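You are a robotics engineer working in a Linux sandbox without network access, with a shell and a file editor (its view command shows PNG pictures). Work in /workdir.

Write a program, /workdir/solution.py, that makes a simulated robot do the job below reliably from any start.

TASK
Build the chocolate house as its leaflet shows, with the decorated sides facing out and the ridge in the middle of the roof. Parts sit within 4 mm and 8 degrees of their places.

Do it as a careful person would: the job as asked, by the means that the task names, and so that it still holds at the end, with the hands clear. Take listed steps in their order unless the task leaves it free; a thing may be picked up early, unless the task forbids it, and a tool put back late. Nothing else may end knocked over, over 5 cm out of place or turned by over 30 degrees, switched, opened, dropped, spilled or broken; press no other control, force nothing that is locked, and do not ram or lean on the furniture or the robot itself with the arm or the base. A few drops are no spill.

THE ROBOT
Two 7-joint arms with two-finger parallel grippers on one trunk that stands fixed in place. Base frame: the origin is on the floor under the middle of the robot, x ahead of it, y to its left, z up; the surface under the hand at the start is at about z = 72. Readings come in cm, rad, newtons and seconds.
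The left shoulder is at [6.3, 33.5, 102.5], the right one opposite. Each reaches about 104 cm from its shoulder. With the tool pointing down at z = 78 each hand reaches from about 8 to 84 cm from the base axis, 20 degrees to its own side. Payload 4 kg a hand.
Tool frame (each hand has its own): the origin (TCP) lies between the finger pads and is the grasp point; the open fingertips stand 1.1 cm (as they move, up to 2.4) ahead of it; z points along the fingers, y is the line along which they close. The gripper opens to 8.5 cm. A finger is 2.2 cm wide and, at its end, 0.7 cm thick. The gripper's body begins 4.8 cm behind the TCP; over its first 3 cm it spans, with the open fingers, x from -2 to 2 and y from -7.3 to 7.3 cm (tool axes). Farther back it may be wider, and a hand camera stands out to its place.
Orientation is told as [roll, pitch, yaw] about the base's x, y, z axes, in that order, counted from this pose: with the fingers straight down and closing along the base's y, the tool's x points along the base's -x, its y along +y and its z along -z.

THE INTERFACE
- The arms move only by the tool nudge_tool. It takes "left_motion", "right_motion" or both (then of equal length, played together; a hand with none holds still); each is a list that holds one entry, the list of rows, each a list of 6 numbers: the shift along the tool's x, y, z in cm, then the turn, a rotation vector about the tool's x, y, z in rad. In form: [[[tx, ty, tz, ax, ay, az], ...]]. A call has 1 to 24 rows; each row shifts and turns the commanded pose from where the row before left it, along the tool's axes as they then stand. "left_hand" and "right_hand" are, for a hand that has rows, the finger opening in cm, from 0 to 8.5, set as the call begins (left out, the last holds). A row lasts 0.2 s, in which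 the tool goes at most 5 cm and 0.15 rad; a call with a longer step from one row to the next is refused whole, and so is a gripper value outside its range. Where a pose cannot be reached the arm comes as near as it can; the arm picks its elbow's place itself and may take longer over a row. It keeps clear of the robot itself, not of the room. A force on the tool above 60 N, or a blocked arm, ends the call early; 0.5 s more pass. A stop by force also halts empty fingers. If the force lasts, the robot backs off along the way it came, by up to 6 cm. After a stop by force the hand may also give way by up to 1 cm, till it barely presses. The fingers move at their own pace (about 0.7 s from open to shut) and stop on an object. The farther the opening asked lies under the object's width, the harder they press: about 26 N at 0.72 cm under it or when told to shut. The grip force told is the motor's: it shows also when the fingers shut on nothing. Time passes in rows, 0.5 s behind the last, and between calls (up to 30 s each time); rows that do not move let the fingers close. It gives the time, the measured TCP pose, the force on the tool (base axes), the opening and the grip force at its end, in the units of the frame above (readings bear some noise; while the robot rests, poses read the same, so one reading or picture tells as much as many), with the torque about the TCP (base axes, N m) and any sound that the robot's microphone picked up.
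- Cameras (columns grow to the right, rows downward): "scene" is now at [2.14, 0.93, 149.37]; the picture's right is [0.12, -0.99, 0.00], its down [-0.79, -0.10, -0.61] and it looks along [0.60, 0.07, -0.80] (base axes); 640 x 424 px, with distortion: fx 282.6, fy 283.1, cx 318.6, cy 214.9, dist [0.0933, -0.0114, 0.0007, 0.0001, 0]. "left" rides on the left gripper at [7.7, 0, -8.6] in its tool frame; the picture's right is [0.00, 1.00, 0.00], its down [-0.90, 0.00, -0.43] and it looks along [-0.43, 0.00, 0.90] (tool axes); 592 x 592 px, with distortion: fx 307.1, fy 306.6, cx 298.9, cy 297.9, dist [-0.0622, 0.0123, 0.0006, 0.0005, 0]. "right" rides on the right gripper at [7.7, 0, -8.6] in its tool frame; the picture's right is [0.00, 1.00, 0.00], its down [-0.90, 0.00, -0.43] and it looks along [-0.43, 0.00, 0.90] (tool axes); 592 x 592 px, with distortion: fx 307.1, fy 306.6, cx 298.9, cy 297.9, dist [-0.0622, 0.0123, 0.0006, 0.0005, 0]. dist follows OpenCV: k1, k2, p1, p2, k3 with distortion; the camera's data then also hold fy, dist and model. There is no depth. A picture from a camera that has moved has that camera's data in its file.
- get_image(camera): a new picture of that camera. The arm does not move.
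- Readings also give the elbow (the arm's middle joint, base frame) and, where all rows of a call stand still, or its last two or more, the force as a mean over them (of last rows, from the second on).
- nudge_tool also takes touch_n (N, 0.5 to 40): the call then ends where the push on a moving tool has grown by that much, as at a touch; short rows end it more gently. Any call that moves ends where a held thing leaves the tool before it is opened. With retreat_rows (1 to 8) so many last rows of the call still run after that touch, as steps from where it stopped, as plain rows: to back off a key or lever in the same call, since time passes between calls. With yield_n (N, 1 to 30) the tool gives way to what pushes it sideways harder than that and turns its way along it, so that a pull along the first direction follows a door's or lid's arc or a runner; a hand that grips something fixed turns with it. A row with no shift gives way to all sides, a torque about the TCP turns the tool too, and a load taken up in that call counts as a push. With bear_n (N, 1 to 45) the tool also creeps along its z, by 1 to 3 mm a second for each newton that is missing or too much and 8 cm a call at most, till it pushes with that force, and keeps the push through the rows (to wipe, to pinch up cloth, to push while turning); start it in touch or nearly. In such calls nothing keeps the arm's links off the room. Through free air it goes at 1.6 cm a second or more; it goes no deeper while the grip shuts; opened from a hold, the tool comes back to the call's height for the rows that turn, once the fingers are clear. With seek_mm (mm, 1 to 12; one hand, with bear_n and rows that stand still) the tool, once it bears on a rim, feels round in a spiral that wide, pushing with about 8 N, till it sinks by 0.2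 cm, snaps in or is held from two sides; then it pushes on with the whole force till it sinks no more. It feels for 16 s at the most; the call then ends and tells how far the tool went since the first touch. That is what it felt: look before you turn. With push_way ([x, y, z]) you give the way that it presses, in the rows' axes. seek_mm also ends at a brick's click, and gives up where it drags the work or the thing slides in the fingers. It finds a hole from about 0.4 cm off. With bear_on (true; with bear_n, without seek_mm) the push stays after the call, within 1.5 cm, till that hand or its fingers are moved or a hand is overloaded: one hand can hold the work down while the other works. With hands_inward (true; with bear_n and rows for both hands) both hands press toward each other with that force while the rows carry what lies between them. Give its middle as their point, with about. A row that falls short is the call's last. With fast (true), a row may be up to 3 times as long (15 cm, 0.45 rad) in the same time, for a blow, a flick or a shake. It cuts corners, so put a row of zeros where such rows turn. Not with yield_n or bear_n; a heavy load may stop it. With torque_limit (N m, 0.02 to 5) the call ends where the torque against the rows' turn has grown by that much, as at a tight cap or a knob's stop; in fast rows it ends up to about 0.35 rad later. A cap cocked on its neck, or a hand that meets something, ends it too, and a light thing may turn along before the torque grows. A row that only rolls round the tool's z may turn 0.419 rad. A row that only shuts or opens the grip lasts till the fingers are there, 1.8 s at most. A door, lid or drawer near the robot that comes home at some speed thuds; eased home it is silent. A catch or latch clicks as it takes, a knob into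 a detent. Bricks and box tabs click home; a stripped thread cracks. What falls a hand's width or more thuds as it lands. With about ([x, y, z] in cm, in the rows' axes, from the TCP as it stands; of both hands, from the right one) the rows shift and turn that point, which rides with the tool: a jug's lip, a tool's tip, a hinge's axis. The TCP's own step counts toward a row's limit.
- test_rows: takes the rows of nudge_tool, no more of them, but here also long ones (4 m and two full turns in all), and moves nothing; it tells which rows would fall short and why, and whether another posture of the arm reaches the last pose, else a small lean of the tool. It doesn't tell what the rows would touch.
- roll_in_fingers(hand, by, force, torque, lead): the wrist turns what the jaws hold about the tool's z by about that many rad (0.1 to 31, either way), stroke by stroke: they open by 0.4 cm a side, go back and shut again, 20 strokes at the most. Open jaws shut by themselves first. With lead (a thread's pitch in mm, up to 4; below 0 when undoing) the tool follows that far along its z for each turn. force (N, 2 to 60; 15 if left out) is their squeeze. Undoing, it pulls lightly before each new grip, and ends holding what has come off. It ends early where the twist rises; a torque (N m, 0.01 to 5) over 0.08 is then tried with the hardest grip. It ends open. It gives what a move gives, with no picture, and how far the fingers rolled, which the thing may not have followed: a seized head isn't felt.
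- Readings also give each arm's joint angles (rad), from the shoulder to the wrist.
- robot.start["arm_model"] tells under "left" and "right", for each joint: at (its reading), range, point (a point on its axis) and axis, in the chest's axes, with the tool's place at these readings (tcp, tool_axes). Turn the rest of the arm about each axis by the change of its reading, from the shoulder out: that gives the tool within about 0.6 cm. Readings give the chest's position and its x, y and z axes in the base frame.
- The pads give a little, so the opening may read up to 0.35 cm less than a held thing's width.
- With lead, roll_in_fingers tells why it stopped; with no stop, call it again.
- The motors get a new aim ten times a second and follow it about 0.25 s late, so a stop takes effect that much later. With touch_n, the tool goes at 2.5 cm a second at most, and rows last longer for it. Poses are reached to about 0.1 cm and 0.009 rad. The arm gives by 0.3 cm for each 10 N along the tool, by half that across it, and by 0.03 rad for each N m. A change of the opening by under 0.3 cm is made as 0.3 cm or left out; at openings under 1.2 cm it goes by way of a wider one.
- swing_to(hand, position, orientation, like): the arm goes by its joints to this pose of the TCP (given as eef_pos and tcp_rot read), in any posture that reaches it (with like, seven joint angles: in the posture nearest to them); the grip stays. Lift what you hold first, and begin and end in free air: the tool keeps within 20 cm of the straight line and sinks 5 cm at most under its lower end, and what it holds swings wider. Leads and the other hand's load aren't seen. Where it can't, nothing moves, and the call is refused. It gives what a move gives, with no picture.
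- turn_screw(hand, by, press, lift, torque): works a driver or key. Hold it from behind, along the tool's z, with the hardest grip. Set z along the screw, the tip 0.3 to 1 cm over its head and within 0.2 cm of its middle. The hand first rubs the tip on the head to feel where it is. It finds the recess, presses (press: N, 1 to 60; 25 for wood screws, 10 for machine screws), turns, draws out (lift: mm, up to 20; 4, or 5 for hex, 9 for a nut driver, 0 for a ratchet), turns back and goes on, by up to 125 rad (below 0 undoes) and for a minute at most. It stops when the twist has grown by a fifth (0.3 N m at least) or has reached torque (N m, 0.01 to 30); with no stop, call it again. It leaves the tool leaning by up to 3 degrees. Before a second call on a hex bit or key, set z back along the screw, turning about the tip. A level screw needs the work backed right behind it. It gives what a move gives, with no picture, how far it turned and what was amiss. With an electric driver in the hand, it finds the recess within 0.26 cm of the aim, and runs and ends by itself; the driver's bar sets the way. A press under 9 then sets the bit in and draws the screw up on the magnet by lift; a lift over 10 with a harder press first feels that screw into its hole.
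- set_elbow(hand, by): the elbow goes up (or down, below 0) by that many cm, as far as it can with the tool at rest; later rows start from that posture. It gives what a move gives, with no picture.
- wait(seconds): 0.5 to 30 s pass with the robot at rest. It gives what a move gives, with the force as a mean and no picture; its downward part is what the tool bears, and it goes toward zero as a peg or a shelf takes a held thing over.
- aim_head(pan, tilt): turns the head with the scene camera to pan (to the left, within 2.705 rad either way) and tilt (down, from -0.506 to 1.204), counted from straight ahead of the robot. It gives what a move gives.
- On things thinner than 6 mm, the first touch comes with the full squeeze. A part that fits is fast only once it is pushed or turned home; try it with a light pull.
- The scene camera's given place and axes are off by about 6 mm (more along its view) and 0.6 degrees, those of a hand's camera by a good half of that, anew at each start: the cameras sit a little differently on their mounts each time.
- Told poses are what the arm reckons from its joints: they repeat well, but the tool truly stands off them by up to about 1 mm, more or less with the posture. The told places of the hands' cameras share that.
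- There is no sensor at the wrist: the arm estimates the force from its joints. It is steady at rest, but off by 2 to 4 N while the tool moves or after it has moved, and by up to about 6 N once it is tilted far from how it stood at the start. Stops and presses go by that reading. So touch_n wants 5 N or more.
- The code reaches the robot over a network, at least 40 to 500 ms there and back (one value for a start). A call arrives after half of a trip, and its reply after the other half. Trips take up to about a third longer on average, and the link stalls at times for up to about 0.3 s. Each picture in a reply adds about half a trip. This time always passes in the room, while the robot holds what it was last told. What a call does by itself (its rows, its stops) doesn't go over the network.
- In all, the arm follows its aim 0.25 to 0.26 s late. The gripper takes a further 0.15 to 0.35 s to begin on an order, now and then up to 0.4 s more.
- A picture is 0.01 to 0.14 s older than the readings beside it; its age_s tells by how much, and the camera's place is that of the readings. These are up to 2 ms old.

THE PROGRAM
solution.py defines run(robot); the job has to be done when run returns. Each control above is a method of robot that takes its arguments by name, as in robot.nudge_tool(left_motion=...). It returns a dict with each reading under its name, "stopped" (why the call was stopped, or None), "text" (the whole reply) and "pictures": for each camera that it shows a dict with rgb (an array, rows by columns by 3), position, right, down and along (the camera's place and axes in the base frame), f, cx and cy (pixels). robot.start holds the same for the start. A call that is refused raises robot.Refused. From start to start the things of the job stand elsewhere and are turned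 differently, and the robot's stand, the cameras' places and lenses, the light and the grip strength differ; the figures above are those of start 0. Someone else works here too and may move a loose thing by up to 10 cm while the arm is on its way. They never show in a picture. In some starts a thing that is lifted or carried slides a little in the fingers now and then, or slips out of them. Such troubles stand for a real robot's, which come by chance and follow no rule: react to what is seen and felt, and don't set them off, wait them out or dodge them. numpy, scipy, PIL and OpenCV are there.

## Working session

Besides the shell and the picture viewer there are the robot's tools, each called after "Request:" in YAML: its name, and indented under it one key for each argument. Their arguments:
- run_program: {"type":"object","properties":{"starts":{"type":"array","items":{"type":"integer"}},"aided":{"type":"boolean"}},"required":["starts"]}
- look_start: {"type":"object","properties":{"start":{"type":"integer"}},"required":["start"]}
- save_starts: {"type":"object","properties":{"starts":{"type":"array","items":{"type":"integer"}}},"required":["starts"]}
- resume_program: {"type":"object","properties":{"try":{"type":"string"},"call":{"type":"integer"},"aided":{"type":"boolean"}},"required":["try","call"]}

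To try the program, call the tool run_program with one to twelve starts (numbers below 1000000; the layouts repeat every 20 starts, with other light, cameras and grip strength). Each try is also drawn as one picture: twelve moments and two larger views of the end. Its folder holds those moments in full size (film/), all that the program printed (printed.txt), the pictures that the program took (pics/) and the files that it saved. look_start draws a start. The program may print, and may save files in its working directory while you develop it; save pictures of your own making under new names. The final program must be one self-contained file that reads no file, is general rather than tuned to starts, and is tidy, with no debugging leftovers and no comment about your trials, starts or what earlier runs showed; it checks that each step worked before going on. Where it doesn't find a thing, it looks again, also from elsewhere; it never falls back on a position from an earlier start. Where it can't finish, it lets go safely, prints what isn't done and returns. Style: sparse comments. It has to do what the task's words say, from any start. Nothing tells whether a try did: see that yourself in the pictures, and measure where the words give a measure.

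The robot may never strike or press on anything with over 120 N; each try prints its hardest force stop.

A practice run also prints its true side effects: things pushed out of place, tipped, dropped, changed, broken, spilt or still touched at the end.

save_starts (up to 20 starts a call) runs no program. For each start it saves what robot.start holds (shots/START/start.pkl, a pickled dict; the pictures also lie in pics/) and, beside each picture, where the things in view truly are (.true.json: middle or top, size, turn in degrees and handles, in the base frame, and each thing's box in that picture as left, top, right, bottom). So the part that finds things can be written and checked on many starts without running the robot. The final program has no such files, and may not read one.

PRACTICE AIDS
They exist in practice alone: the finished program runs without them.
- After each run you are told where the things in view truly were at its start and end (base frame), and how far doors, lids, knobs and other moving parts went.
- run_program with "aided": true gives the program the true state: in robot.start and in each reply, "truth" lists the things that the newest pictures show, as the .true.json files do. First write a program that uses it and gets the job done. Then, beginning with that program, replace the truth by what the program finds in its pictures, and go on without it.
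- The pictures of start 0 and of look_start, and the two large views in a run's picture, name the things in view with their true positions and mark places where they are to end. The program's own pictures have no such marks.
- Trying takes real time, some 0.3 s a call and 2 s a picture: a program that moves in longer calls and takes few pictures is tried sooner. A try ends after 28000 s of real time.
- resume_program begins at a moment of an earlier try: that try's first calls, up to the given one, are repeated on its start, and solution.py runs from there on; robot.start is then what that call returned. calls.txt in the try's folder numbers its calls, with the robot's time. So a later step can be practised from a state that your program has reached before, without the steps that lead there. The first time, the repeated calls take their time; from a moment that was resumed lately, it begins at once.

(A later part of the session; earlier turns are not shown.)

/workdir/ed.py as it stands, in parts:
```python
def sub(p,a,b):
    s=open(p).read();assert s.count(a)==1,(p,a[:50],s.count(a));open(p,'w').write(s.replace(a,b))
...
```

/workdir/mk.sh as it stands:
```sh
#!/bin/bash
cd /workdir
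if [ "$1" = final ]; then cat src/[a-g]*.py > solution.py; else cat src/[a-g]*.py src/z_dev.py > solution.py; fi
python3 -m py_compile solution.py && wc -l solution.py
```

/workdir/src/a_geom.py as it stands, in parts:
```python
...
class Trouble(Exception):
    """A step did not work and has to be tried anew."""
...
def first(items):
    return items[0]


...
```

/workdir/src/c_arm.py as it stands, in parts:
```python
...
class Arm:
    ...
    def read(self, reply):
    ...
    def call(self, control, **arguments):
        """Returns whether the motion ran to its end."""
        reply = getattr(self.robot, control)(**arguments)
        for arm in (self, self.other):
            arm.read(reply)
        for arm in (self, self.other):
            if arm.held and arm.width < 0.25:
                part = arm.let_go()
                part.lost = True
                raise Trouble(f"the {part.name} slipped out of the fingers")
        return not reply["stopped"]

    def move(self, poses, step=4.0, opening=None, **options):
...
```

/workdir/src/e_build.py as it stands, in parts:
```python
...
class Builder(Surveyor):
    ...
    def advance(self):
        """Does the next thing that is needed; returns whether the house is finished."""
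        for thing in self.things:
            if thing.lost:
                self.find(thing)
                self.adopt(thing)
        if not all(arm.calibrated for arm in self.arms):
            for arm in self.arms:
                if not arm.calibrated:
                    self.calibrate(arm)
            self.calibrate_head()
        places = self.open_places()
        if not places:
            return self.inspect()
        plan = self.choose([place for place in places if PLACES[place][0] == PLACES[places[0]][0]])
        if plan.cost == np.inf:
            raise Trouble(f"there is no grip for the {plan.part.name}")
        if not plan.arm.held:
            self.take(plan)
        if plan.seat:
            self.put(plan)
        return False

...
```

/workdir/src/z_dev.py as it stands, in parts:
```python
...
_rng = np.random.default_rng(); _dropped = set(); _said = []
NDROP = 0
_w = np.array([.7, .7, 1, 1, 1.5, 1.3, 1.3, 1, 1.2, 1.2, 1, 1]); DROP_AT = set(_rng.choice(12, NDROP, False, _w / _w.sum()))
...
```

```bash
cd /workdir && cat src/a_geom.py
```

```text
"""Builds the chocolate house: finds the parts by fitting their models to the camera pictures,
plans a grip and a way for each, and sets it into its place. Lengths are in cm."""
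from collections import Counter
from contextlib import suppress
from copy import copy
from functools import lru_cache
from itertools import islice, product

import cv2
import numpy as np
from numpy.linalg import inv, norm
from scipy.linalg import eigh
from scipy.ndimage import gaussian_filter, gaussian_filter1d
from scipy.optimize import least_squares
from scipy.spatial import ConvexHull
from scipy.spatial.transform import Rotation as Rot

TABLE_Z = 72.0
TAB, SHOULDER = 0.8, 0.13
X, Y, Z = np.eye(3)
DOWN = np.diag([-1.0, 1.0, -1.0])


class Trouble(Exception):
    """A step did not work and has to be tried anew."""


class Stuck(Exception):
    """The job cannot be finished."""


# ---------------------------------------------------------------- poses

def shift(x=0.0, y=0.0, z=0.0):
    T = np.eye(4)
    T[:3, 3] = x, y, z
    return T


def frame(R, p=(0, 0, 0)):
    T = shift(*p)
    T[:3, :3] = R
    return T


def turn(axis, degrees):
    return frame(Rot.from_euler(axis, degrees, degrees=True).as_matrix())


def spot(x, y, yaw=0.0, z=0.0):
    return shift(x, y, z) @ turn("z", yaw)


def twist(v):
    return frame(cv2.Rodrigues(np.array(v[3:], float))[0], v[:3])


def untwist(T):
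    return np.r_[T[:3, 3], Rot.from_matrix(T[:3, :3]).as_rotvec()]


def apply(T, P):
    return np.asarray(P, float) @ T[:3, :3].T + T[:3, 3]


def undone(poses):
    U = np.zeros_like(poses) + np.eye(4)
    U[..., :3, :3] = poses[..., :3, :3].swapaxes(-1, -2)
    U[..., :3, 3:] = -U[..., :3, :3] @ poses[..., :3, 3:]
    return U


def spread_over(poses, P):
    """The points as they lie at each of the poses."""
    return (P @ poses[:, :3, :3].transpose(0, 2, 1) + poses[:, None, :3, 3]).reshape(-1, 3)


def apart(A, B):
    """Distance and angle (degrees) between two poses."""
    v = untwist(inv(A) @ B)
    return norm(v[:3]), np.degrees(norm(v[3:]))


def near(A, B, distance, degrees):
    return all(np.less(apart(A, B), (distance, degrees)))


def first(items):
    return items[0]


def unit(V):
    return V / (norm(V, axis=-1, keepdims=True) + 1e-12)


def raised(T, height):
    return shift(z=height) @ T


def between(A, B, count):
    """So many poses on the straight way from A to B, with B as the last."""
    v = untwist(inv(A) @ B)
    return np.array([A @ twist(v * k / count) for k in range(1, count + 1)])


# ---------------------------------------------------------------- models

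TABLE, DARK, MILK, BASE, SLOT, GOLD, WOOD, CREAM, GREEN, PINK, WINDOW, PAPER, ROBOT, UNKNOWN = range(14)


class Shape:
    """A union of convex solids, each given as (material, corner points)."""

    def __init__(self, solids, spacing=0.4):
        planes, points, tangents = [], [], []
        for _, V in solids:
            V = np.asarray(V, float)
            hull = ConvexHull(V)
            faces = hull.equations[np.unique(hull.equations.round(4) + 0.0, axis=0, return_index=True)[1]]
            planes.append(faces)
            V = V[hull.vertices]
            on = abs(V @ faces[:, :3].T + faces[:, 3]) < 1e-4
            for i, j in zip(*np.nonzero(np.triu(on.astype(int) @ on.T >= 2, 1))):
                length = norm(V[j] - V[i])
                if length > 0.25:
                    n = max(1, round(length / spacing))
                    points.append(V[i] + ((np.arange(n) + 0.5) / n)[:, None] * (V[j] - V[i]))
                    tangents.append(np.tile((V[j] - V[i]) / length, (n, 1)))
        self.hulls = [(faces, np.min(V, 0), np.max(V, 0)) for faces, (_, V) in zip(planes, solids)]
        self.materials = np.array([m for m, _ in solids])
        self.planes = np.vstack(planes)
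        self.owner = np.repeat(np.arange(len(planes)), [len(p) for p in planes])
        self.starts = np.searchsorted(self.owner, np.arange(len(planes)))
        self.points, self.tangents = np.vstack(points), np.vstack(tangents)
        self.corners = np.vstack([V for _, V in solids])
        self.skin = np.vstack([self.corners, self.points[::2]])
        self.low, self.high = self.corners.min(0), self.corners.max(0)
        self.centre = (self.low + self.high) / 2
        self.radius = norm(self.corners - self.centre, axis=1).max()

    def cast(self, origin, rays):
        """Depth, material and normal where each ray first meets the shape."""
        along = rays @ self.planes[:, :3].T
        along[along == 0] = 1e-12
        t = -(self.planes[:, :3] @ origin + self.planes[:, 3]) / along
        entering = np.where(along < 0, t, -np.inf)
        enter = np.maximum.reduceat(entering, self.starts, axis=1)
        leave = np.minimum.reduceat(np.where(along > 0, t, np.inf), self.starts, axis=1)
        enter[(enter > leave) | (enter < 0.5)] = np.inf
        solid = enter.argmin(1)
        face = np.where(self.owner == solid[:, None], entering, -np.inf).argmax(1)
        return enter.min(1), self.materials[solid], self.planes[face, :3]

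    def distance(self, P, limit):
        """A lower bound of the least distance of the points from the shape, up to limit."""
        P = P[((P > self.low - limit) & (P < self.high + limit)).all(1)]
        for planes, low, high in self.hulls if len(P) else []:
            boxed = np.maximum(low - P, P - high).max(1)
            near = boxed < limit
            if near.any():
                limit = min(limit, np.maximum(boxed[near], (P[near] @ planes[:, :3].T + planes[:, 3]).max(1)).min())
        return limit


def box(material, xs, ys, zs):
    return material, list(product(xs, ys, zs))


def sheet(material, outline, ys=(-0.3, 0.3)):
    return material, [(x, y, z) for x, z in outline for y in ys]


def mirrored(outline):
    return outline + [(-x, z) for x, z in outline]


def lathe(material, profile, sides=16, x=0.0, y=0.0, squash=1.0):
    angles = np.arange(sides) * 2 * np.pi / sides
    return material, [(x + r * np.cos(a), y + squash * r * np.sin(a), z) for r, z in profile for a in angles]


def slot(x, y, length, width=0.7):
    return box(SLOT, (x - length / 2, x + length / 2), (y - width / 2, y + width / 2), (-0.01, 0.003))


def tab(material, length):
    return material, [(x * (length / 2 - cut), y * (0.3 - cut), z) for x, y in product((-1, 1), repeat=2)
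                      for cut, z in ((0.15, -TAB), (0, -0.66), (0, SHOULDER))]


def heart(material, tip, size):
    return sheet(material, [(x * size, tip + z * size) for x, z in mirrored([(1, 1.35), (1, 1.65), (0.6, 1.95)]) + [(0, 0)]],
                 (-0.33, -0.29))


def windows(x, half, zs):
    return [box(WINDOW, (s * x - half, s * x + half), (-0.33, -0.29), zs) for s in (-1, 1)]


# A board's origin is the middle of its top. A part's origin is the middle of the line on which it
# stands; its decorated side faces -y.
HOUSE_Y, APEX, EAVE = 2.0, 9.6, 4.95
SHAPES = {
    "base": Shape(
        [box(BASE, (-10.3, 10.3), (-8.3, 8.3), (-1.3, 0)), box(GOLD, (-11.3, 11.3), (-9.3, 9.3), (-1.6, -1.3)),
         slot(0, 6.7, 6.1), slot(0, -2.7, 6.1), slot(0, -3.85, 2.1)]
        + [s for k in (-1, 1) for s in (slot(k * 4.2, 2, 0.7, 5.5), slot(k * 8.2, -2.6, 1.3, 1.3),
                                        slot(k * 5.2, -6.9, 4.1))]
        + [lathe(CREAM, [(0.8, 0), (0.8, 0.06)], 12, x, y, 0.67) for x, y in ((0.3, -5), (-0.3, -6.2), (0.3, -7.4))]),
    "wall holder": Shape([box(WOOD, (-6.5, 6.5), (-13, 13), (-1.6, 0)), slot(0, 10.5, 6.1), slot(0, 3.5, 6.1),
                          slot(0, -3.5, 5.5), slot(0, -10.5, 5.5)]),
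    "roof holder": Shape([box(WOOD, (-7.5, 7.5), (-14, 14), (-1.6, 0)), slot(0, 11, 12.1), slot(0, 4.5, 12.1),
                          slot(4.8, -1.4, 2.1), slot(-3.2, -1.4, 4.1), slot(-3.2, -6.6, 4.1),
                          slot(5.2, -8.5, 1.3, 1.3), slot(-2.5, -12.2, 1.3, 1.3)]),
    "wall": Shape([sheet(DARK, mirrored([(4.3, SHOULDER), (4.3, 4.9)])), tab(DARK, 5.4)] + windows(2.1, 1.2, (1.42, 3.56))),
    "gable": Shape(
        [sheet(DARK, mirrored([(4.5, SHOULDER), (4.5, 5.1)]) + [(0, APEX)]), tab(DARK, 6.0), heart(PINK, 5.35, 1.08)]
        + [sheet(DARK, [(k * x, z) for x, z in outline]) for k in (-1, 1) for outline in (
            [(4.5, 3.0), (5.35, 4.25), (4.5, 5.1)], [(5.35, 4.25), (5.85, 4.75), (5.45, 5.15), (EAVE, APEX - EAVE)])]
        + windows(3.0, 0.8, (1.57, 3.73))),
    "door": Shape([sheet(PINK, mirrored([(1.4, SHOULDER)] + [(1.4 * np.cos(a), 2.87 + 1.4 * np.sin(a))
                                                             for a in np.radians([0, 20, 40, 60, 80])])),
                   tab(PINK, 2.0), heart(CREAM, 2.55, 0.56)], 0.3),
    "roof slab": Shape([(MILK, [(k * x, y, z) for k in (-1, 1) for x, y, z in (
        (5.85, -0.3, -0.63), (5.85, -0.3, 5.95), (6, -0.15, -TAB), (6, -0.15, 6.1), (6, 0.15, -TAB), (6, 0.3, -0.65), (6, 0.3, 6.1))])]
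                       + [(MILK, [(k * x, y, z) for x, y in ((3.87, 0.3), (4.35, 0.3), (4.0, 0.8), (3.87, 0.8))
                                  for z in (0.9, 4.4)]) for k in (-1, 1)]),
    "ridge": Shape([sheet(CREAM, [(0, 1.55), (0, 2.02), (k * 1.94, 0.08), (k * 1.9, 0), (k * 1.55, 0)], (-6, 6))
                    for k in (-1, 1)]
                   + [sheet(DARK, [(0, 1.9), (k, 1.0), (k, 4.1), (0, 4.1)], (-1, 1)) for k in (-1, 1)]
                   + [box(CREAM, (-1.12, 1.12), (-1.12, 1.12), (4.1, 4.4))]),
    "tree": Shape([(DARK, [(x * r, y * r, z) for x, y in product((-1, 1), repeat=2)
                           for r, z in ((0.45, -TAB), (0.6, -0.6), (0.6, 0.8))]),
                   lathe(GREEN, [(1.8, 0.7), (1.8, 1.55), (1.25, 2.6)], 20),
                   lathe(GREEN, [(1.45, 2.6), (1.45, 3.4), (0.8, 4.55)]),
                   lathe(GREEN, [(1.05, 4.55), (1.05, 5.12), (0.1, 6.5)])], 0.3),
    "fence": Shape([sheet(CREAM, mirrored([(3.1, SHOULDER), (3.1, 0.84)])), tab(CREAM, 4.0),
                    box(CREAM, (-2.6, 2.6), (-0.2, 0.2), (1.55, 1.9))]
                   + [sheet(CREAM, [(x + u, z) for u, z in mirrored([(0.45, 0.84), (0.45, 2.5)]) + [(0, 3.0)]])
                      for x in (-2.6, -1.3, 0, 1.3, 2.6)]),
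    "leaflet": Shape([(PAPER, [(x, y, z) for x in (-21, 21) for y, z in ((-9.65, 0), (-0.1, 26.5), (9.65, 0))])], 1.0),
}
STOCK = {
    "wall holder": [("wall", 0, -10.5), ("wall", 0, -3.5), ("gable", 0, 3.5), ("gable", 0, 10.5)],
    "roof holder": [("roof slab", 0, 4.5), ("roof slab", 0, 11), ("door", 4.8, -1.4), ("fence", -3.2, -1.4),
                    ("fence", -3.2, -6.6), ("tree", 5.2, -8.5), ("tree", -2.5, -12.2)],
}
TAB_LENGTH = {"wall": 5.4, "gable": 6.0, "roof slab": 12.0, "door": 2.0, "fence": 4.0}
SYMMETRY = {"tree": (0, 90, 180, 270), "fence": (0, 180), "ridge": (0, 180)}

# The steps of the leaflet, with the places of the parts on the base.
ON_ROOF = shift(0, -EAVE, APEX - EAVE) @ turn("x", -45) @ shift(0, -0.3, TAB)
STEPS = [
    ("wall", [spot(4.2, HOUSE_Y, 90), spot(-4.2, HOUSE_Y, -90)]),
    ("gable", [spot(0, 6.7, 180), spot(0, -2.7)]),
    ("door", [spot(0, -3.85)]),
    ("roof slab", [spot(0, HOUSE_Y, yaw) @ ON_ROOF for yaw in (90, -90)]),
    ("ridge", [spot(0, HOUSE_Y, 0, APEX + 0.6 * np.sqrt(2) - 1.5)]),
    ("tree", [spot(8.2, -2.6), spot(-8.2, -2.6)]),
    ("fence", [spot(5.2, -6.9), spot(-5.2, -6.9)]),
]
PLACES = [(name, T) for name, poses in STEPS for T in poses]


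def flipped(name, axis):
    """A half turn of a part that keeps its middle plane and the middle of its outline."""
    middle = shift(z=SHAPES[name].centre[2])
    return middle @ turn(axis, 180) @ inv(middle)


def propped(degrees):
    """A slab turned up from the roof by so much, with its lower edge still in the gables' hooks."""
    return shift(0, 0.3, 0.6 * np.sin(np.radians(degrees)) - TAB) @ turn("x", degrees) @ shift(0, -0.3, TAB)


def postures(shape, fallen):
    """Ways in which a thing can be on a flat top, with its middle over the origin."""
    ups = [up for up in product((-1, 0, 1), repeat=3) if 0 < np.abs(up).sum() < 3] if fallen else [Z]
    turns = [frame(Rot.align_vectors(Z, unit(np.array(up)))[0].as_matrix()) for up in ups]
    return [shift(*-apply(T, shape.centre)[:2], -apply(T, shape.corners)[:, 2].min()) @ T for T in turns]


def fingertip(opening):
    """How far the fingertips stand ahead of the TCP."""
    return np.sqrt(5.715 ** 2 - (opening / 2 - 0.49) ** 2) - 3.2


@lru_cache(maxsize=None)
def gripper(opening):
    y, z = opening / 2, fingertip(opening)
    elbow = (6.0 + 0.08 * opening, -5.4 - 0.26 * opening)
    links = [
        (1.1, [(y, z), (y + 0.7, z), (y, z - 3.75), (y + 0.7, z - 3.75)]),
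        (0.75, [(y + 0.7, z - 0.6), (y + 1.3, z - 0.7), (y + 0.7, z - 3.9), (y + 1.5, z - 3.9)]),
        (1.6, [(y + 0.1, z - 3.95), (y + 1.9, z - 3.95), (y + 3.2, z - 5.0), (y + 2.6, z - 6.0), (y + 0.1, z - 5.3)]),
        (1.95, [(y + 0.1, z - 5.0), (y + 1.5, z - 5.0), (0.6, -7.7), (2.0, -8.3)]),
        (1.9, [(y + 2.0, z - 5.6), (y + 3.2, z - 5.0), (elbow[0] + 0.6, elbow[1]), (elbow[0], elbow[1] - 1.0),
               (elbow[0] - 0.8, elbow[1])]),
        (0.6, [(3.0, -8.0), (3.0, -9.5), (elbow[0], elbow[1] - 0.8), (elbow[0] - 1.2, elbow[1] + 1.0)])]
    solids = [(ROBOT, [(x, k * v, w) for x in (-half, half) for v, w in outline]) for half, outline in links for k in (-1, 1)]
    solids += [lathe(ROBOT, [(2.2, -6.4), (3.9, -8.0), (3.9, -14.5)], 10, squash=1.1),
               box(ROBOT, (-2.0, 2.0), (-2.6, 2.6), (-8.0, -5.2)),
               box(ROBOT, (-6.3, -3.0), (-1.6, 1.6), (-11.5, -6.3)),
               sheet(ROBOT, [(6.2, -9.3), (9.2, -7.9), (10.7, -11.0), (7.6, -12.4), (3.7, -12.6)], (-1.6, 1.6)),
               lathe(ROBOT, [(4.6, -14.5), (4.6, -35.0)], 8),
               box(ROBOT, (0, 8.0), (-5.0, 5.0), (-19.0, -14.0))]
    return Shape(solids, 0.6)


class Thing:
    """Something with a pose relative to what carries it."""

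    def __init__(self, name, local, parent=None, shape=None, berth=0.0):
        self.name, self.local, self.parent = name, local, parent
        self.shape = shape or SHAPES.get(name)
        self.berth, self.lost, self.tried = berth, False, []

    @property
    def pose(self):
        return self.local if self.parent is None else self.parent.pose @ self.local

    def set_down(self, pose):
        """The thing lies at the pose from now on, on a spot of the table of its own."""
        self.parent = Thing("spot", spot(*apply(pose, self.shape.centre)[:2], z=TABLE_Z))
        self.local = inv(self.parent.local) @ pose

    @property
    def loose(self):
        return self.root.name == "spot"

    @property
    def root(self):
        return self if self.parent is None else self.parent.root

    @property
    def middle(self):
        return apply(self.pose, self.shape.centre)

    def rides_on(self, other):
        return self is other or (self.parent is not None and self.parent.rides_on(other))


def trace(bodies, origin, rays):
    """What each ray meets among the (shape, pose) bodies: index, depth, material and normal."""
    depth = np.where(rays[:, 2] < -0.02, (TABLE_Z - origin[2]) / np.minimum(rays[:, 2], -0.02), 1e4)
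    material = np.where(depth < 1e4, TABLE, UNKNOWN)
    index, normal = np.full(len(rays), -1), np.tile(Z, (len(rays), 1))
    for k, (shape, T) in enumerate(bodies):
        to = apply(T, shape.centre) - origin
        near = np.nonzero(to @ to - np.maximum(rays @ to, 0) ** 2 < shape.radius ** 2)[0]
        for i in np.array_split(near, len(near) // 4000 + 1) if len(near) else []:
            t, m, n = shape.cast(apply(inv(T), origin), rays[i] @ T[:3, :3])
            hit = t < depth[i]
            i = i[hit]
            depth[i], material[i], index[i], normal[i] = t[hit], m[hit], k, n[hit] @ T[:3, :3].T
    return index, depth, material, normal


def gap(a, poses, b, B, limit):
    """The least clearance, up to limit, between shape a at any of the poses and shape b at pose B."""
    T = inv(B) @ np.reshape(poses, (-1, 4, 4))
    centres = spread_over(T, a.centre[None])
    T = T[norm(centres - centres.clip(b.low, b.high), axis=1) < a.radius + limit]
    if not len(T):
        return limit
    return min(b.distance(spread_over(T, a.skin), limit), a.distance(spread_over(undone(T), b.skin), limit))


def clearance(bodies, obstacles, limit):
    """The least clearance, up to limit, of the (shape, poses) bodies from the table and the obstacles."""
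    for shape, poses in bodies:
        limit = min(limit, spread_over(np.reshape(poses, (-1, 4, 4)), shape.corners)[:, 2].min() - TABLE_Z)
        for thing in obstacles:
            if limit > 0:
                limit = gap(shape, poses, thing.shape, thing.pose, limit + thing.berth) - thing.berth
    return limit
```

```bash
cd /workdir && cat src/b_vision.py
```

```text
# ---------------------------------------------------------------- seeing

# The colours of each material where it faces up and where it stands upright or lies in shadow.
LIT, SHADED = np.array([
    [(200, 155, 68), (135, 98, 28)], [(52, 29, 15), (38, 18, 2)], [(125, 78, 42), (70, 36, 2)],
    [(128, 80, 45), (68, 36, 2)], [(50, 26, 5), (35, 18, 2)], [(195, 160, 55), (125, 95, 15)],
    [(168, 137, 98), (105, 70, 16)], [(222, 214, 188), (105, 88, 55)], [(88, 113, 20), (62, 72, 8)],
    [(205, 115, 130), (110, 40, 35)], [(215, 185, 105), (125, 97, 40)], [(205, 202, 192), (150, 143, 125)],
    [(18, 16, 12), (22, 17, 8)], [(100, 100, 100), (100, 100, 100)]], float).swapaxes(0, 1)
GAMMA = 1.3


def shaded(material, normal):
    return SHADED[material] + (LIT - SHADED)[material] * np.clip(normal[..., 2:], 0, 1)


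class Picture:
    """A picture with its camera, and the robot's (shape, pose) bodies as they stood for it.
    Mount and slack are the corrections of the camera's told pose."""

    def __init__(self, data, mount=None, bodies=()):
        self.bodies = bodies
        self.rgb = np.asarray(data["rgb"], np.float32)
        self.focal = np.array([data["f"], data.get("fy", data["f"])])
        self.centre = np.array([data["cx"], data["cy"]])
        self.dist = np.array(data.get("dist", [0] * 5), float)
        axes = Rot.from_matrix(np.array([data["right"], data["down"], data["along"]]).T).as_matrix()
        self.told = frame(axes, data["position"])
        self.mount = mount or Thing("mount", np.eye(4))
        self.slack = Thing("slack", np.eye(4))

    @property
    def pose(self):
        return self.told @ self.mount.local @ self.slack.local

    def project(self, P):
        T = self.pose
        C = (P - T[:3, 3]) @ T[:3, :3]
        x, y = np.moveaxis(np.clip(C[..., :2] / np.maximum(C[..., 2:], 1e-3), -1.6, 1.6), -1, 0)
        k1, k2, p1, p2, k3 = self.dist
        r = x * x + y * y
        g = 1 + r * (k1 + r * (k2 + r * k3))
        return np.stack([x * g + 2 * p1 * x * y + p2 * (r + 2 * x * x),
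                         y * g + p1 * (r + 2 * y * y) + 2 * p2 * x * y], -1) * self.focal + self.centre

    def rays(self, pixels):
        xy = cv2.undistortPoints(((pixels - self.centre) / self.focal).reshape(-1, 1, 2), np.eye(3), self.dist)[:, 0]
        return unit(np.c_[xy, np.ones(len(xy))] @ self.pose[:3, :3].T)

    def meets(self, scene, rays):
        return trace([*((t.shape, t.pose) for t in scene), *self.bodies], self.pose[:3, 3], rays)

    def shows(self, pixels, margin=3):
        return ((pixels > margin) & (pixels < np.array(self.rgb.shape[1::-1]) - 1 - margin)).all(-1)

    def sample(self, pixels):
        return cv2.remap(self.rgb, pixels.astype(np.float32), None, cv2.INTER_CUBIC, borderMode=cv2.BORDER_REPLICATE)


class Edges:
    """The points of the things' outlines that a picture should show, and how well each offset across them fits."""

    STEP = 0.25

    def __init__(self, picture, things, scene):
        self.picture, self.things = picture, things
        self.local = np.vstack([t.shape.points for t in things])
        self.which = np.repeat(np.arange(len(things)), [len(t.shape.points) for t in things])
        P = self.points()
        pixels = picture.project(P)
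        along = picture.project(P + 0.01 * np.vstack([t.shape.tangents @ t.pose[:3, :3].T for t in things])) - pixels
        eye = picture.pose[:3, 3]
        distance = norm(P - eye, axis=1)
        self.normal = unit(along)[:, ::-1] * (1, -1)
        keep = picture.shows(pixels, 5) & (norm(along, axis=1) * distance > 0.003 * picture.focal[0])
        keep[0] |= not keep.any()
        pixels, distance = pixels[keep], distance[keep]
        self.select(keep)
        probes = pixels + np.array([-1.0, 1.0, -5.0, 5.0])[:, None, None] * self.normal
        index, depth, material, normal = (a.reshape(4, -1, *a.shape[1:]) for a in picture.meets(scene, picture.rays(probes)))
        own = np.array([scene.index(t) for t in things])[self.which]
        on_edge = ((index[:2] == own) & (abs(depth[:2] - distance) < 0.15 + 0.012 * distance)).any(0)
        colour = shaded(material, normal)
        contrast = colour[1] - colour[0]
        keep = (on_edge & (depth[:2].min(0) > distance - 0.3 - 0.02 * distance) & (material < ROBOT).all(0)
                & (material[0] != material[1]) & picture.shows(pixels, 5))
        self.select(keep)
        self.pixels, self.contrast = pixels[keep], unit(contrast[keep])

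    def select(self, keep):
        self.local, self.which, self.normal = self.local[keep], self.which[keep], self.normal[keep]

    def points(self):
        T = np.array([t.pose for t in self.things])[self.which]
        return np.einsum("nij,nj->ni", T[:, :3, :3], self.local) + T[:, :3, 3]

    def offsets(self):
        return ((self.picture.project(self.points()) - self.pixels) * self.normal).sum(1)

    def strength(self, reach):
        """The colour step per pixel at the offsets -reach..reach, counted as far as it goes the expected way."""
        if not len(self.pixels):
            return np.zeros((0, round(2 * reach / self.STEP) + 1))
        s = np.arange(-reach - 2, reach + 2.01, self.STEP)
        line = self.pixels[:, None] + s[:, None] * self.normal[:, None]
        side = self.normal[:, None, ::-1] * (1, -1)
        profile = sum(self.picture.sample(line + k * side) for k in (-1, 0, 1)) / 3
        light = (np.maximum(profile, 0) / 255) ** GAMMA
        step = gaussian_filter1d(light, 0.6 / self.STEP, axis=1, order=1)[:, 8:-8] / self.STEP
        agree = (unit(np.gradient(profile, axis=1)[:, 8:-8]) * self.contrast[:, None]).sum(2)
        level = np.maximum(light.mean((1, 2)), 0.003) ** (1 / GAMMA)
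        slope = 255 / GAMMA * level ** (1 - GAMMA) / (0.5 + 1.3 * level)
        return norm(step, axis=2) * np.clip(0.6 + 0.6 * agree, 0.1, 1) * slope[:, None]

    def measure(self, reach):
        """The offset of the best edge near each point, and its strength."""
        S = self.strength(reach)
        peak = np.zeros_like(S)
        peak[:, 1:-1] = S[:, 1:-1] * (S[:, 1:-1] >= S[:, :-2]) * (S[:, 1:-1] > S[:, 2:])
        s = np.linspace(-reach, reach, S.shape[1])
        k = (peak / (1 + (1.5 * s / reach) ** 2)).argmax(1).clip(1, len(s) - 2)
        i = np.arange(len(k))
        a, b, c = S[i, k - 1], S[i, k], S[i, k + 1]
        return s[k] + self.STEP * np.clip((a - c) / (2 * (a - 2 * b + c) - 1e-9), -1, 1), peak[i, k]


def spread(xyz, degrees):
    return np.r_[np.broadcast_to(xyz, 3), np.radians(np.broadcast_to(degrees, 3))] + 1e-6


def fit(pictures, things, scene, free, search=None, reaches=(5, 3, 2, 2)):
    """Moves the free nodes (node: spread of its pose) till the things' edges lie on those in the pictures.
    Returns, for each thing, the share of its edge points that were found, and their number."""
    nodes, start = list(free), [n.local for n in free]
    sigma = np.concatenate([free[n] for n in nodes])

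    def set_to(x):
        for k, node in enumerate(nodes):
            node.local = start[k] @ twist((x * sigma)[6 * k:6 * k + 6])

    def linearise(x):
        set_to(x)
        edges = [Edges(p, things, scene) for p in pictures]
        J = np.zeros((sum(len(e.pixels) for e in edges), len(x)))
        for k in np.nonzero(sigma > 2e-6)[0]:
            set_to(x + 0.01 * np.eye(len(x))[k])
            J[:, k] = np.concatenate([e.offsets() for e in edges]) / 0.01
        set_to(x)
        return edges, J

    x = np.zeros(len(sigma))
    if search:
        edges, J = linearise(x)
        x = coarse_search(edges, J, np.repeat([n in search for n in nodes], 6))
    for reach in reaches:
        edges, J = linearise(x)
        offset, strength = (np.concatenate(a) for a in zip(*[e.measure(reach) for e in edges]))
        trust = np.clip((strength - 2) / 10, 0, 1) / 0.6 ** 2
        step = np.zeros(len(x))
        for scale in (reach / 2, reach / 3, reach / 4, reach / 4, reach / 5):
            w = trust / (1 + ((offset - J @ step) / scale) ** 2) ** 2
            step = np.linalg.solve((J.T * w) @ J + np.eye(len(x)), (J.T * w) @ offset - x)
        x = x + step
    set_to(x)
    found = (abs(offset - J @ step) < 1.0) & (strength > 3)
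    which = np.concatenate([e.which for e in edges])
    return {t: (found[which == k].sum(), (which == k).sum()) for k, t in enumerate(things)}


def share(found):
    hits, total = np.sum(list(found.values()), 0)
    return hits / (total + 8)


def agreement(pictures, part, scene, expected):
    """How well the pictures bear out the part's pose, from 0 to 1. Half of it is the share of its edge points found,
    out of at least so many, half the share of those that tell about the motion that is borne out least."""
    rows, found = [], []
    for picture in pictures:
        edges = Edges(picture, [part], scene)
        P = edges.points()
        slope = np.stack([((picture.project(P + 0.01 * a) - edges.pixels) * edges.normal).sum(1) for a in (X, Y, Z)], 1)
        allowed = np.clip(8 * norm(slope, axis=1), 1, 2)
        rows.append(10 * np.c_[slope, np.cross(P - part.middle, slope) / 3] / allowed[:, None])
        offset, strength = edges.measure(3)
        found.append((abs(offset) < allowed) & (strength > 3))
    J, found = np.vstack(rows), np.concatenate(found)
    weakest = eigh((J.T * found) @ J + 1.2 * np.eye(6), J.T @ J + 2 * np.eye(6), eigvals_only=True)[0]
    return ((found.sum() + 5) / (max(len(found), expected) + 10) + weakest) / 2


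def refit(pictures, part, node, scene, close, wide):
    """Fits the part by moving the node that carries it: within the close spread, unless a search within one of the
    wide ones agrees clearly better, in edges and in colours. Returns the agreement."""
    slacks = {p.slack: spread(0.07, 0) for p in pictures[1:]}
    start, best, views = {n: n.local for n in (node, *slacks)}, None, []
    expected = 0.9 * sum(len(Edges(p, [part], scene).pixels) for p in pictures)
    afar = [(shift(x, 0, z), wide[0]) for z in (1.0, 2.0, 0, -1.0) for x in (0, -1.0, 1.0) if x or z]
    for k, (offset, reach) in enumerate([(np.eye(4), reach) for reach in (close, *wide)] + afar):
        if k and best[1] > (0.78 if k <= len(wide) else 0.55):
            break
        node.local = node.local @ offset
        if k:
            fit(pictures, [part], scene, {node: reach}, [node], (5,))
        fit(pictures, [part], scene, {node: np.maximum(close, reach / 3), **slacks}, None, (3, 2, 2))
        agrees = agreement(pictures, part, scene, expected)
        value = agrees - (k > 0) * max(0.08, 0.5 - expected / 60) - 0.08 * (k > len(wide))
        if not k:
            nearest = part.pose
        elif value > best[0] - 0.1 and not near(part.pose, nearest, 0.1, 1.5):
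            views = views or [Colours(p, [t for t in scene if t is not part]) for p in pictures]
            new, old = (rating(views, [(part.shape, np.eye(4))], T) for T in (part.pose, nearest))
            value += np.clip((new - old) / (max(abs(new), abs(old)) + 1), -1, 0.15)
        if not k or value > best[0]:
            best = value, agrees, node.local
        for n in start:
            n.local = start[n]
    node.local = best[2]
    return best[1]


def coarse_search(edges, J, active):
    """The linearised pose change, within about three spreads, that puts most points on edges."""
    if not len(J):
        return np.zeros(J.shape[1])
    reach = int(np.clip(3 * np.percentile(norm(J[:, active], axis=1), 90), 6, 60))
    S = np.vstack([e.strength(reach) for e in edges])
    pick = np.linspace(0, len(J) - 1, min(len(J), 400)).astype(int)
    S, J = (S / (S + 10))[pick], J[pick]
    rng = np.random.default_rng(0)
    tries, width, blur = np.zeros((1, J.shape[1])), 1.4, reach / 10
    for count in (4000, 1500, 1500, 1000, 1000, 600):
        field = gaussian_filter1d(S, max(blur, 0.7) / Edges.STEP, axis=1)
        field = np.pad(field - field.mean(1, keepdims=True), ((0, 0), (1, 1)))
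        tries = np.vstack([tries, tries[rng.integers(len(tries), size=count)]
                           + rng.normal(size=(count, J.shape[1])) * width * active])
        k = np.rint((tries @ J.T + reach) / Edges.STEP + 1).astype(int).clip(0, field.shape[1] - 1)
        score = field[np.arange(len(J)), k].mean(1) - 0.001 * (tries ** 2).sum(1)
        tries = tries[np.argsort(-score)[:max(5, count // 100)]]
        width, blur = min(width * 0.55, 0.4), blur * 0.6
    return tries[0]


def grooves_in_front(pictures, slab, scene):
    """Whether the pictures show the slab's grooves on its model's front, and a smooth middle on its back."""
    x, z = np.meshgrid(np.add.outer((-2, 0, 2), np.linspace(-0.7, 0.7, 15)), np.linspace(0, 5.3, 18))
    vote = 0
    for picture in pictures:
        eye = picture.pose[:3, 3]
        facing = unit(apply(inv(slab.pose), eye) - slab.shape.centre)[1]
        P = apply(slab.pose, np.stack([x, np.full_like(x, 0.3 * np.sign(facing)), z], -1))
        pixels = picture.project(P)
        seen = (picture.meets(scene, picture.rays(pixels))[0].reshape(x.shape) == scene.index(slab)) & picture.shows(pixels)
        light = np.log(picture.sample(pixels).clip(0).mean(2) + 15).reshape(18, 3, 15)
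        dips = light - np.linspace(light[..., 0], light[..., -1], 15, axis=-1)
        for k, rows in enumerate(seen.reshape(18, 3, 15).all(2).T):
            if rows.sum() > 3:
                vote -= facing * rows.mean() * np.clip(np.log(np.ptp(np.median(dips[rows, k], 0)) / 0.09 + 1e-6), -1, 1)
    return vote >= 0


def tone(rgb):
    """Brightness and two hues of the colours, in units of their usual scatter."""
    r, g, b = np.moveaxis(np.log(np.maximum(rgb, 0) + 20), -1, 0)
    return np.stack([(r + g) / 0.36, (r - g) / 0.045, (g - b) / 0.17], -1)


def likelihood(tones, material, normal):
    """How likely the tones are for the material, which may lie in shadow or mirror the lamps."""
    shadow, total = 0.3 * (tone(LIT) - tone(SHADED))[material], 0
    stretch = 1 + (shadow ** 2).sum(-1)
    for weight, gloss in ((0.05, 0), (0.015, 0.012), (0.01, 0.04)):
        off = tones - tone(255 * ((shaded(material, normal) / 255) ** 2.2 + gloss) ** (1 / 2.2))
        total = total + weight / (1 + ((off ** 2).sum(-1) - (off * shadow).sum(-1) ** 2 / stretch) / 5) ** 4
    return total / np.sqrt(stretch)


class Colours:
    """Tells how much better a picture's colours fit the scene with one more thing in it."""

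    def __init__(self, picture, scene):
        self.picture, self.eye = picture, picture.pose[:3, 3]
        rgb = cv2.GaussianBlur(picture.rgb, (0, 0), 0.7)
        rows, columns = np.indices(rgb.shape[:2])
        grid = np.stack([columns, rows], -1)[::3, ::3] + 1.0
        _, self.depth, material, normal = (a.reshape(*grid.shape[:2], *a.shape[1:])[rows // 3, columns // 3]
                                           for a in picture.meets(scene, picture.rays(grid)))
        table = (material == TABLE) & (norm((tone(rgb) - tone(LIT[TABLE])) / (3.5, 2, 2), axis=-1) < 1)
        if table.sum() > 200:
            rgb = rgb * (LIT[TABLE] / np.median(rgb[table], 0))[[0, 1, 1]]
        self.tones = tone(rgb)
        cells = tuple(np.moveaxis((self.tones - self.tones.min((0, 1))).astype(int), -1, 0))
        counts = np.zeros([c.max() + 1 for c in cells])
        np.add.at(counts, cells, 1 / rows.size)
        glare = (material == TABLE) * np.clip((rgb[..., 1] - 195) / 30, 0, 1)
        self.plain = (0.3 * gaussian_filter(counts, 0.7)[cells] + 0.0005 + 0.02 * glare + 0.015 * (material == PAPER)
                      + 0.7 * likelihood(self.tones, material, normal) * (material < ROBOT))
        self.gains, self.known = np.zeros((len(LIT), 3, *rows.shape), np.float32), set()

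    def scorer(self, bodies, pose, count):
        """A function that rates poses, near the given one, of the (shape, local pose) bodies."""
        corners = np.vstack([apply(pose @ T, shape.corners) for shape, T in bodies]) - self.eye
        ahead = unit(corners.mean(0))
        axes = np.linalg.svd(corners - np.outer(corners @ ahead, ahead), False)[2][:2]
        flat = corners @ axes.T / np.maximum(corners @ ahead, 3)[:, None]
        cell = np.sqrt(np.ptp(flat, axis=0).prod() / count)
        grid = np.stack(np.meshgrid(*(np.arange(a + cell / 2, b + cell / 2, cell) for a, b in zip(flat.min(0), flat.max(0)))), -1)
        rays = unit(ahead + grid.reshape(-1, 2) @ axes)
        hits = trace([(shape, pose @ T) for shape, T in bodies], self.eye, rays)
        rays, _, depth, material, normal = (a[hits[0] >= 0] for a in (rays, *hits))
        points, facing = apply(inv(pose), self.eye + rays * depth[:, None]), normal @ pose[:3, :3]
        area = (cell * depth) ** 2 / np.maximum(0.15, -(rays * normal).sum(1))
        for kind, up in product(set(material) - self.known, range(3)):
            self.gains[kind, up] = np.log(0.12 + 0.88 * likelihood(self.tones, kind, up / 2 * Z) / self.plain).clip(None, 2.5)
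        self.known.update(material)

        def score(poses):
            turned = poses[:, :3, :3].transpose(0, 2, 1)
            P, N = points @ turned + poses[:, None, :3, 3], facing @ turned
            pixels, distance = self.picture.project(P), norm(P - self.eye, axis=2)
            shown = self.picture.shows(pixels, 0)
            at = tuple(np.moveaxis(np.rint(pixels * shown[..., None]).astype(int)[..., ::-1], -1, 0))
            weight = area * np.maximum(0, ((self.eye - P) * N).sum(2)) / distance * (shown & (distance < self.depth[at] + 0.6))
            gain = self.gains[(material, np.rint(2 * N[..., 2].clip(0, 1)).astype(int), *at)]
            return (weight * gain * ((self.eye[2] - TABLE_Z) / distance) ** 2).sum(1)

        return score


def rating(views, bodies, pose):
    return sum(view.scorer(bodies, pose, 2500)(pose[None])[0] for view in views)


def scan(views, bodies, groups, sway):
    """The poses at which the bodies best explain the colours, with their scores. The search begins with the groups
    of like-turned poses and then lets the best of them sway by about so much."""
    def rate(pose, count):
        scorers = [view.scorer(bodies, pose, count) for view in views]
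        return lambda poses: sum(score(poses) for score in scorers)

    found = []
    for poses in groups:
        scores = rate(poses[len(poses) // 2], 120)(poses)
        found += [(scores[k], poses[k]) for k in np.argsort(-scores)[:12]]
    centre, best, rng = bodies[0][0].centre, [], np.random.default_rng(0)
    for _, T in sorted(found, key=lambda f: -f[0]):
        if len(best) < 10 and not any(near(T @ shift(*centre), B @ shift(*centre), 4, 40) for B in best):
            best.append(T)
    found = []
    for T in best:
        for count, width in ((300, 1), (300, 0.7), (800, 0.4), (1500, 0.2)):
            score = rate(T, count)
            for _ in range(3):
                pivot = shift(*apply(T, centre))
                tries = np.array([T] + [pivot @ twist(v) @ inv(pivot) @ T for v in rng.normal(size=(40, 6)) * sway * width])
                scores = score(tries)
                T = tries[scores.argmax()]
        found.append((scores.max(), T))
    return sorted(found, key=lambda f: -f[0])
```

```bash
cd /workdir && cat ed.py && cat > e1.py <<'EOF'
from ed import *
sub(c,'''        reply = getattr(self.robot, control)(**arguments)
        for arm in (self, self.other):
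            arm.read(reply)
''','''        reply = getattr(self.robot, control)(**arguments)
        stopped = reply["stopped"]
        if self.held and reply[f"{self.side}_width"] < self.width - 0.2:
            reply = self.robot.wait(seconds=1)
        for arm in (self, self.other):
            arm.read(reply)
''')
sub(c,'''        return not reply["stopped"]
''','''        return not stopped
''')
sub(c,'''        """Returns whether the motion ran to its end."""''','''        """Returns whether the motion ran to its end. Fingers that begin to close on a held part may come to rest first."""''')
sub(e,'''        if plan.cost == np.inf:
            raise Trouble(f"there is no grip''','''        if plan.cost == np.inf:
            plan.part.lost = plan.part.loose
            raise Trouble(f"there is no grip''')
sub(z,'NDROP = 0','NDROP = 3')
EOF
python3 e1.py && ./mk.sh && cat fk.sh && grep -n "def wait" fake.py; OMP_NUM_THREADS=1 ./fk.sh 14 16
```

```text
def sub(p,a,b):
    s=open(p).read();assert s.count(a)==1,(p,a[:50],s.count(a));open(p,'w').write(s.replace(a,b))
def between_(p,a,b,new):
    s=open(p).read();i=s.index(a);j=s.index(b,i);open(p,'w').write(s[:i]+new+s[j:])
g='src/a_geom.py';v='src/b_vision.py';c='src/c_arm.py';d='src/d_plan.py';e='src/e_build.py';z='src/z_dev.py'
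1921 solution.py
#!/bin/bash
export OMP_NUM_THREADS=1 OPENBLAS_NUM_THREADS=1
cd /workdir
echo "$@" | tr ' ' '\n' | xargs -P2 -I{} sh -c 'o=$(python3 fake.py {} 2>&1 | grep -v -E "swing|no truth" | tail -3); echo "{} $(grep -o "FACE.*" /tmp/fake/{}/log.txt | cut -c7- | tr "\n" " ") F$(grep -c "watch.*False" /tmp/fake/{}/log.txt) $o"'
14 .86 .77 .63 .50 .79 .96 .62 .73 .78 .24 .21 .39  F1 DEV built 12 calls 362 pics 134 sim 0s real 52s cpu 51s
16 .88 .78 .61 .74 .79 .90 .64 .43 .30 .03 .69 .86  F2 DEV built 12 calls 362 pics 134 sim 0s real 67s cpu 67s
```

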